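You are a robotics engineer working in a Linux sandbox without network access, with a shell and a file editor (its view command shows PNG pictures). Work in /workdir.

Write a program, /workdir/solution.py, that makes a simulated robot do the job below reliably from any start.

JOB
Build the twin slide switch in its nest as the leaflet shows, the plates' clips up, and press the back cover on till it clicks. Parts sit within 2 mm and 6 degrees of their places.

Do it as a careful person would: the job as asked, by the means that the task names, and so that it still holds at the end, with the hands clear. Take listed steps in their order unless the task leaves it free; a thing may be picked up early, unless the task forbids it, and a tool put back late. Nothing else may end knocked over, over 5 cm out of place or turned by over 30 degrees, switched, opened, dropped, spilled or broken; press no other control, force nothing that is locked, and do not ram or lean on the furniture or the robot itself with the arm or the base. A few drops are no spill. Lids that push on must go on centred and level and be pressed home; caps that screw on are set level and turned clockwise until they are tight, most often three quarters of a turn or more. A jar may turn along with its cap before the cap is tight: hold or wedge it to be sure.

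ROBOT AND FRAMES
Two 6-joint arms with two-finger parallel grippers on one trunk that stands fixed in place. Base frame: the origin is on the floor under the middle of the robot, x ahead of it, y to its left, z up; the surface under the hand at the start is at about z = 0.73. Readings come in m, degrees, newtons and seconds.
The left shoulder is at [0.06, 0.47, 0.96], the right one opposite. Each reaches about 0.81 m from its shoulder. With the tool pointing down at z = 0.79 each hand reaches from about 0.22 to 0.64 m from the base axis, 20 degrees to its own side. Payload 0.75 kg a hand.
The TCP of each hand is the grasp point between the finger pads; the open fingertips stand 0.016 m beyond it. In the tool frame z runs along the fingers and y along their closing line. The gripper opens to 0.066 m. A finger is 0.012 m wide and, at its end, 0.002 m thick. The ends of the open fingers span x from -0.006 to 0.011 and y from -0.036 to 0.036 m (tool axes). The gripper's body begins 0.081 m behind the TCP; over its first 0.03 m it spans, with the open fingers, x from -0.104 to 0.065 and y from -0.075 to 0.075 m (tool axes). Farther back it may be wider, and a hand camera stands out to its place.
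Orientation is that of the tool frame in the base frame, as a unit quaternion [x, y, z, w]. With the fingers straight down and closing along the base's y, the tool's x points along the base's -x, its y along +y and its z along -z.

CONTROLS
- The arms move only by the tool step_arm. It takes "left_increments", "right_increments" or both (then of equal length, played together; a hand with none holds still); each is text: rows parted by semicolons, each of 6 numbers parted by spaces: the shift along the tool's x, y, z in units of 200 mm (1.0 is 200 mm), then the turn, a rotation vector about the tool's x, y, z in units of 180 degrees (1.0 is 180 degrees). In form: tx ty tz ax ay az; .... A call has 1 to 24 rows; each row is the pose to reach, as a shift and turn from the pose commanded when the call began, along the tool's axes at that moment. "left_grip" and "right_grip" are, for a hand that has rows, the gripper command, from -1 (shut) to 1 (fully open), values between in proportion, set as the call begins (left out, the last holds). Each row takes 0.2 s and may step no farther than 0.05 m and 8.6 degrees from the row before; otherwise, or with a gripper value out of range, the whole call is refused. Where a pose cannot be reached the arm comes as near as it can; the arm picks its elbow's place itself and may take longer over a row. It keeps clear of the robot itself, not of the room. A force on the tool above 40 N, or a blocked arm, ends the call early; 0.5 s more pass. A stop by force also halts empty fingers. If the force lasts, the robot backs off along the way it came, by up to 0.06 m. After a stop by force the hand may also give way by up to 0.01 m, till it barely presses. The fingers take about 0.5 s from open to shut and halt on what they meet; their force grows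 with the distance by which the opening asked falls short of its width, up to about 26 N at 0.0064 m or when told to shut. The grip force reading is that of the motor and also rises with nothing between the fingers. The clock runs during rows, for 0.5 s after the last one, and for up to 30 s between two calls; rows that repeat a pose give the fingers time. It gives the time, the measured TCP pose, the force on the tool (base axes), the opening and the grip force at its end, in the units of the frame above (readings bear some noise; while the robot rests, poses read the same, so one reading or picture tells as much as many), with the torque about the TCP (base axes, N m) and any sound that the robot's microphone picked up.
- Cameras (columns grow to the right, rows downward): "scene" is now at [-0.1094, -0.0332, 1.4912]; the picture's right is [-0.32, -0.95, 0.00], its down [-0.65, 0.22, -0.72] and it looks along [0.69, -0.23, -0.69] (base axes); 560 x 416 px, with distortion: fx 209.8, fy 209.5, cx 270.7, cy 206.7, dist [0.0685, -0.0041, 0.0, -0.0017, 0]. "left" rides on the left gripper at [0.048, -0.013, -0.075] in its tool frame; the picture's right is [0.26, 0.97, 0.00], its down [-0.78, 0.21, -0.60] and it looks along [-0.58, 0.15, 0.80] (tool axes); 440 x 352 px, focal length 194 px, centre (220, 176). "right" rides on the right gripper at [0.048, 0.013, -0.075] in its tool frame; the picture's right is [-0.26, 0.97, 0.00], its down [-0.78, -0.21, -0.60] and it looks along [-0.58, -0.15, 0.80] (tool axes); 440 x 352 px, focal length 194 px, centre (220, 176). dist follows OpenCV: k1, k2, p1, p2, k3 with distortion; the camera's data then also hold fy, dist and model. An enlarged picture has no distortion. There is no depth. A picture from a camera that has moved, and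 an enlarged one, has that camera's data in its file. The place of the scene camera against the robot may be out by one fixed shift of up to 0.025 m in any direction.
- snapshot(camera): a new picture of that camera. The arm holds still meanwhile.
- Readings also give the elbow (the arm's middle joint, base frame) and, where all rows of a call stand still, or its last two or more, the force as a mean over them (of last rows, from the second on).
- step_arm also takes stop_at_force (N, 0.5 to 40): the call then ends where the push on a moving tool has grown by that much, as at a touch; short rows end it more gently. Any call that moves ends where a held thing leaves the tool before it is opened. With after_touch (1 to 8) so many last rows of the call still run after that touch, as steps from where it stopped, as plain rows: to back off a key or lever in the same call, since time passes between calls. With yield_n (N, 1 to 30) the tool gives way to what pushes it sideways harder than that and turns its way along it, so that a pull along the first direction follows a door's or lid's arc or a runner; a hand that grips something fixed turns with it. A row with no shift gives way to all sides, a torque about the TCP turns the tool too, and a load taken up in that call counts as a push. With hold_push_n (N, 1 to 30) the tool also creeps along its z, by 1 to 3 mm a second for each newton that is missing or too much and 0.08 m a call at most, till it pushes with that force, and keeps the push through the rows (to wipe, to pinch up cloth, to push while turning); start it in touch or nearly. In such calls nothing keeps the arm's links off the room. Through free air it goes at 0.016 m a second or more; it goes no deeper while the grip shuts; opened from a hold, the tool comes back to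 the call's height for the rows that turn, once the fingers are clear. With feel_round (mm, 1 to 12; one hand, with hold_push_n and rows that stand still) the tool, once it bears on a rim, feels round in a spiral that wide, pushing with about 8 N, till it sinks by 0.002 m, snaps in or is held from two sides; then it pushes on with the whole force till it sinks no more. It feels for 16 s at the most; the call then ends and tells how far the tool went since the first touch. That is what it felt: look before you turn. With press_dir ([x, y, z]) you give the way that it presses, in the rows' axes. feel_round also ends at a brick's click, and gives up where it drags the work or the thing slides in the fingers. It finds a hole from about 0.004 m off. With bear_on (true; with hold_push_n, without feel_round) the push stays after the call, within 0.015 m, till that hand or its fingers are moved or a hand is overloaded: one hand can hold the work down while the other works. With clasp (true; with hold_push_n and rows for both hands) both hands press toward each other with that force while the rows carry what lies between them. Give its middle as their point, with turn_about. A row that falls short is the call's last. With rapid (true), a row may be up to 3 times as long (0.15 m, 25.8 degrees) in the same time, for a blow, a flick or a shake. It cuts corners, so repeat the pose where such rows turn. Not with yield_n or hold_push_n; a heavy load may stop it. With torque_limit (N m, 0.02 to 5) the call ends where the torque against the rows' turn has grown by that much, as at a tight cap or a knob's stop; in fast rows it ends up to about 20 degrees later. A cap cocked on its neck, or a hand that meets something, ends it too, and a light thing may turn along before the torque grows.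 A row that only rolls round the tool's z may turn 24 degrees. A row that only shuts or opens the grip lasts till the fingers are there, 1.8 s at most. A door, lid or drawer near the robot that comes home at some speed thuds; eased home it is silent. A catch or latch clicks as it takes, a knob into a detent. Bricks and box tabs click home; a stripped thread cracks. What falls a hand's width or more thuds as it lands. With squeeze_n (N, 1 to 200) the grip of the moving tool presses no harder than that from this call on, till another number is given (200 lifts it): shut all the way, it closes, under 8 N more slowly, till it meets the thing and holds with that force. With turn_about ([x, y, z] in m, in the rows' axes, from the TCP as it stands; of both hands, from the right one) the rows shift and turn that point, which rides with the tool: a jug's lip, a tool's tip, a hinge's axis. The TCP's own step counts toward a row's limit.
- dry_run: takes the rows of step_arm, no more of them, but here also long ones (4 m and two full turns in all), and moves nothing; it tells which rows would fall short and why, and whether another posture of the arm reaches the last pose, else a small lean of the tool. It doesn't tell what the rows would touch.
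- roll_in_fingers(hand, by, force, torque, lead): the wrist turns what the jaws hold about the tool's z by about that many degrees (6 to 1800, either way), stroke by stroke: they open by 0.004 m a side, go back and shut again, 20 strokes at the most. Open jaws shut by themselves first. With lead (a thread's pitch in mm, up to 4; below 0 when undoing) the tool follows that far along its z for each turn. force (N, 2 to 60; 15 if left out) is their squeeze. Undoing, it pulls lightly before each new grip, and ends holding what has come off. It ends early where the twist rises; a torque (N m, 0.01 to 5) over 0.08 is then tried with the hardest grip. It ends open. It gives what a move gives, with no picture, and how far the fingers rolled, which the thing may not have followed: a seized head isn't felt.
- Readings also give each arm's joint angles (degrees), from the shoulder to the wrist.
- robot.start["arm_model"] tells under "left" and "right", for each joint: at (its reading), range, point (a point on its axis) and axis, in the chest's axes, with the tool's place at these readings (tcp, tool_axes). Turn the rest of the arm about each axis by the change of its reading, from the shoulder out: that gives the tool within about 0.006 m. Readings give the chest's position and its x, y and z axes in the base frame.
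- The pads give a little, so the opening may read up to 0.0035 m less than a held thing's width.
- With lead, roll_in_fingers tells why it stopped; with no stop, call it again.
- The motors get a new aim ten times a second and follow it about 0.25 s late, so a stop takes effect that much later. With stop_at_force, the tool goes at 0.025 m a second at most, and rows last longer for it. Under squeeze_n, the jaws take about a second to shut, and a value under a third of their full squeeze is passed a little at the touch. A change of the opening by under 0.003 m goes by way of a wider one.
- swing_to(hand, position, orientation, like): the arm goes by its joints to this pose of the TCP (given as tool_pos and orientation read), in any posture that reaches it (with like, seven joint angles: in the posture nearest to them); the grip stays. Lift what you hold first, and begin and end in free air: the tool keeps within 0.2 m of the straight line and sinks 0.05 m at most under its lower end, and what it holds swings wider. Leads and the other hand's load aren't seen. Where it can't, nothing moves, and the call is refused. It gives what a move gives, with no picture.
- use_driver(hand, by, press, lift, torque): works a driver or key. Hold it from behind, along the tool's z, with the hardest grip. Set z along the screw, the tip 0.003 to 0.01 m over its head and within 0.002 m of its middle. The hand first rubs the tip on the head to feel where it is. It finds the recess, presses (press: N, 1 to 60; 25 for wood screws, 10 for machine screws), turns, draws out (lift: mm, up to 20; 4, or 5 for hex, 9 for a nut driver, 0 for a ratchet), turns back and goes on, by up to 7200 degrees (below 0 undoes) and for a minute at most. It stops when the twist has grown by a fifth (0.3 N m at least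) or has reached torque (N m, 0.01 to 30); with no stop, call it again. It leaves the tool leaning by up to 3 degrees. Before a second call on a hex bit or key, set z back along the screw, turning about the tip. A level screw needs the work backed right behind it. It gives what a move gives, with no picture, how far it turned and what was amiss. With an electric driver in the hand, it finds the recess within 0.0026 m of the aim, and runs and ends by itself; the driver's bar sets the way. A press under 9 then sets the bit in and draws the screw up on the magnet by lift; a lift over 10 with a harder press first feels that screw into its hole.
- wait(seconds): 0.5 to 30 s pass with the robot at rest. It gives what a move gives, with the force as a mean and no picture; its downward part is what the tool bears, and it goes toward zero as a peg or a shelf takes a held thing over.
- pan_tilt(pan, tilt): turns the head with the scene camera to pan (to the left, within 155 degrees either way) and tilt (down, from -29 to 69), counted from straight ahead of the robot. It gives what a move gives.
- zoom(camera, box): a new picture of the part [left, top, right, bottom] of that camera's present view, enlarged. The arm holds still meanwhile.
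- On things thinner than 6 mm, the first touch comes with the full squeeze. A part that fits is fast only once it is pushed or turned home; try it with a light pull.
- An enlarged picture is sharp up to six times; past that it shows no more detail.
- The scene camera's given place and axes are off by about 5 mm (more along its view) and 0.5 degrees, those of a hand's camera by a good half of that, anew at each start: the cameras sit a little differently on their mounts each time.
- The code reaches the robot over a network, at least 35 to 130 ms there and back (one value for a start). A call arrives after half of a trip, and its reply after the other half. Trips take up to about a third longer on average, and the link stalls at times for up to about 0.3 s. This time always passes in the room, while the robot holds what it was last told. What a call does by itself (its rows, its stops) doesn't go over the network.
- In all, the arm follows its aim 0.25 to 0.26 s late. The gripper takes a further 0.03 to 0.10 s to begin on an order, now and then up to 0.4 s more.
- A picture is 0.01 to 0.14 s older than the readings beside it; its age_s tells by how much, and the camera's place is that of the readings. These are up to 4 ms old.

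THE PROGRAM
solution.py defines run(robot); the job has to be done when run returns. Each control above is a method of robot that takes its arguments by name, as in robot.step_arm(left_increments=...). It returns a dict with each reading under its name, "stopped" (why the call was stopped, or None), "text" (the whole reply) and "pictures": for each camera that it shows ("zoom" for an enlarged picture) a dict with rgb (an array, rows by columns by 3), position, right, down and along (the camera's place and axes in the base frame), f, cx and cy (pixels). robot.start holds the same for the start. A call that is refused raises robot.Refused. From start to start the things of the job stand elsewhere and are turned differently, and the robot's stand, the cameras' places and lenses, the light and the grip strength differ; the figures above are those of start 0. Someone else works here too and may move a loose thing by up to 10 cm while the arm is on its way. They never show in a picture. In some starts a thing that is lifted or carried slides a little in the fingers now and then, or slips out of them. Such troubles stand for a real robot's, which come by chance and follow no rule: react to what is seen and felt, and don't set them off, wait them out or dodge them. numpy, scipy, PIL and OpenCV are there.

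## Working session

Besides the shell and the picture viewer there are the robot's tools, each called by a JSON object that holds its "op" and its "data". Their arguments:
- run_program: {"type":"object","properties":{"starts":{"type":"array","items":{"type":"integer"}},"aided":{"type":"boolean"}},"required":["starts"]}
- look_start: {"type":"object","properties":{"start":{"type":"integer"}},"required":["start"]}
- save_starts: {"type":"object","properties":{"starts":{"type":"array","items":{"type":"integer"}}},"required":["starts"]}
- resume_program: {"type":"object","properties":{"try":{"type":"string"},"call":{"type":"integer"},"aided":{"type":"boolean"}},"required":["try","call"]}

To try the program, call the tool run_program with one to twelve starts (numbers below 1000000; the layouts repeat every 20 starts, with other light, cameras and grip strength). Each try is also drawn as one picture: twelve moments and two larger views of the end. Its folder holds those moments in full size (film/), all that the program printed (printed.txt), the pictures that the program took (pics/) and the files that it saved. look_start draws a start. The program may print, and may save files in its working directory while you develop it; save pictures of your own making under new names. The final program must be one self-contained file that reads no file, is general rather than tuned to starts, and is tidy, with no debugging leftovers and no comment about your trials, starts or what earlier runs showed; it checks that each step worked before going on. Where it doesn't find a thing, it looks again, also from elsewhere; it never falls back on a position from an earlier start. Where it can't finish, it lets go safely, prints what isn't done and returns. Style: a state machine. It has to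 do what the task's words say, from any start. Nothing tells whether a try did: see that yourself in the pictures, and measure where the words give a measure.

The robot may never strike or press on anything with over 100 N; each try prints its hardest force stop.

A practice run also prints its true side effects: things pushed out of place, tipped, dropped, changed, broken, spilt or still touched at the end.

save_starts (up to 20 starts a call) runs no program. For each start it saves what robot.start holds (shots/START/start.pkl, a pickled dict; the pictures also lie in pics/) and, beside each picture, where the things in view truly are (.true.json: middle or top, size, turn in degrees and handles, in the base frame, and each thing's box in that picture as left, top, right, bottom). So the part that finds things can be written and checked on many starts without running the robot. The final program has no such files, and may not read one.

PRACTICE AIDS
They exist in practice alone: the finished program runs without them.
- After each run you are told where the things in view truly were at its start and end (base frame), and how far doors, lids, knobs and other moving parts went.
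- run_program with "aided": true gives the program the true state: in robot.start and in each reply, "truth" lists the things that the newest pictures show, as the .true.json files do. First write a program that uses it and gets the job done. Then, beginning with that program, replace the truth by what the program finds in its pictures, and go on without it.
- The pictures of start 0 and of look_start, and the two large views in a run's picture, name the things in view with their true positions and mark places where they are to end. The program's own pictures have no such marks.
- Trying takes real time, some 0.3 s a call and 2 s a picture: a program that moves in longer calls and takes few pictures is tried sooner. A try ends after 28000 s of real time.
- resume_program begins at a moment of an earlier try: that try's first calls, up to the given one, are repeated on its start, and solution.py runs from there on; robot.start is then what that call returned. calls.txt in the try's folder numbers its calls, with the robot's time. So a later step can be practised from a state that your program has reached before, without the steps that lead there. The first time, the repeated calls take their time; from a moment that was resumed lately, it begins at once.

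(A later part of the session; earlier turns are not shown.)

View /workdir/runs/050_start146307/film.png

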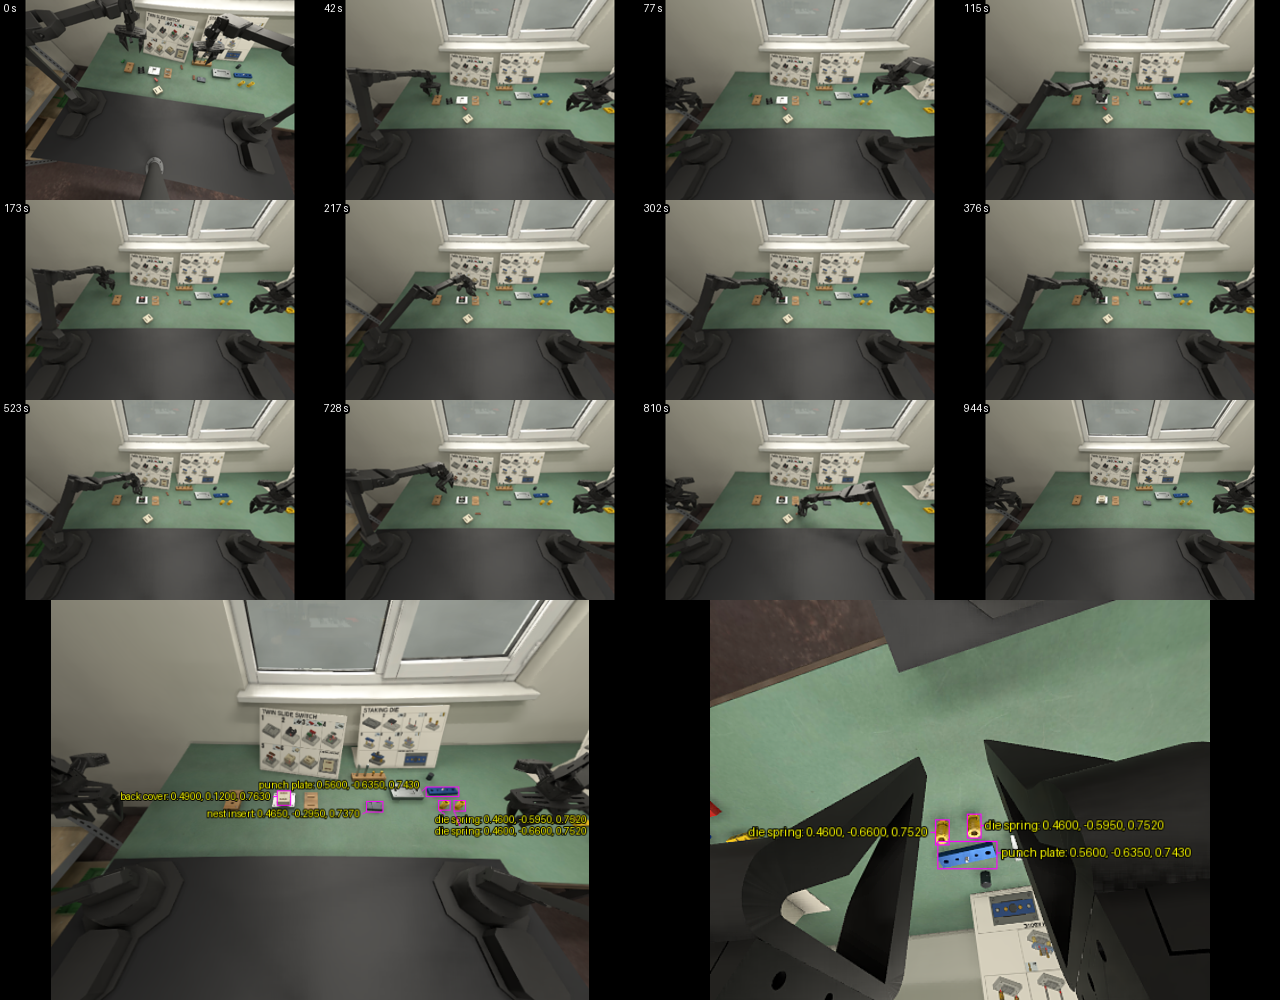

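View /tmp/m.png

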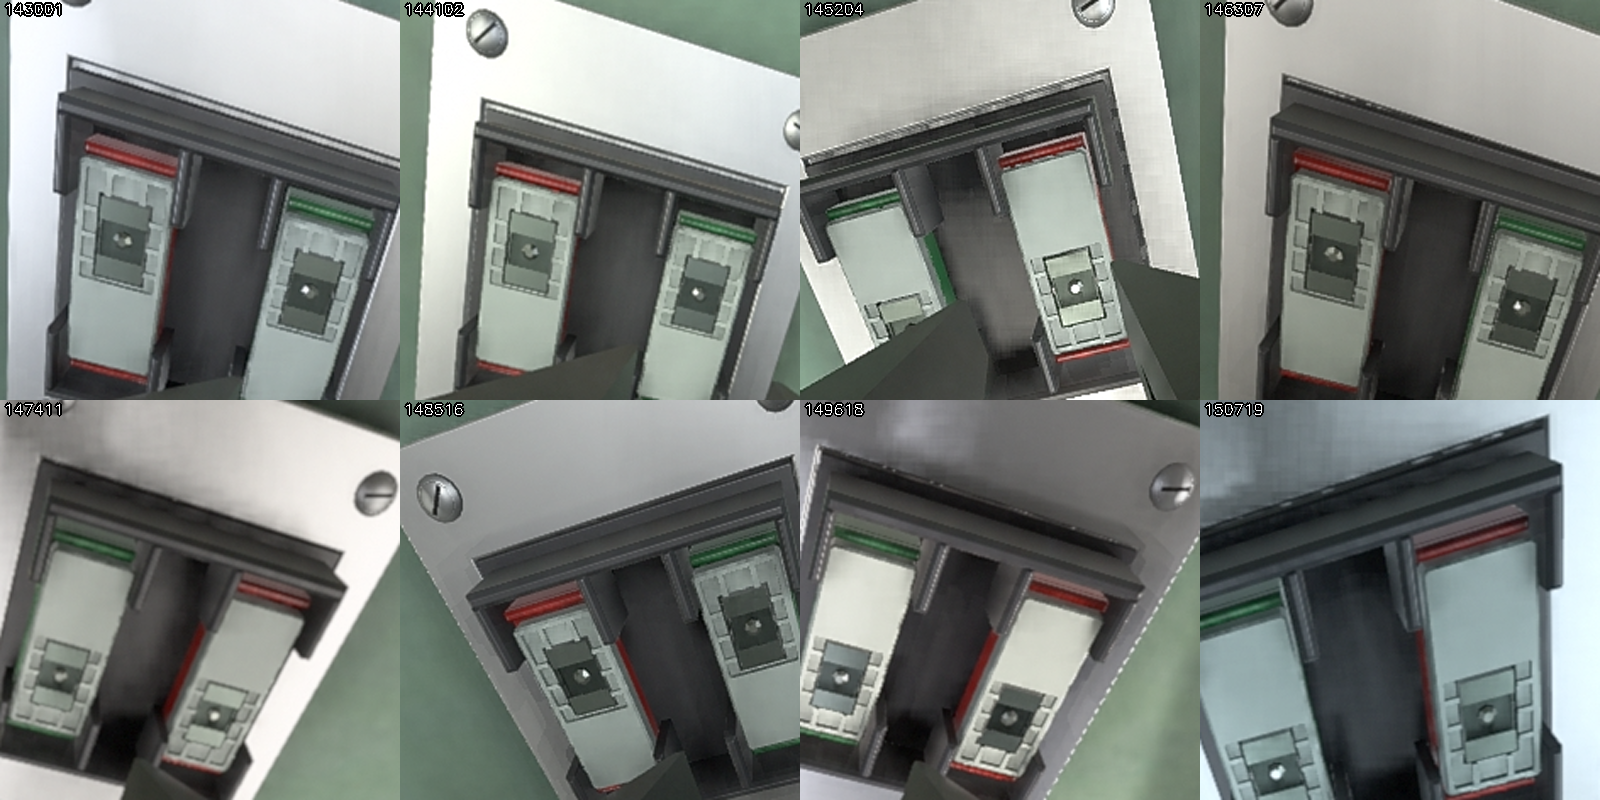

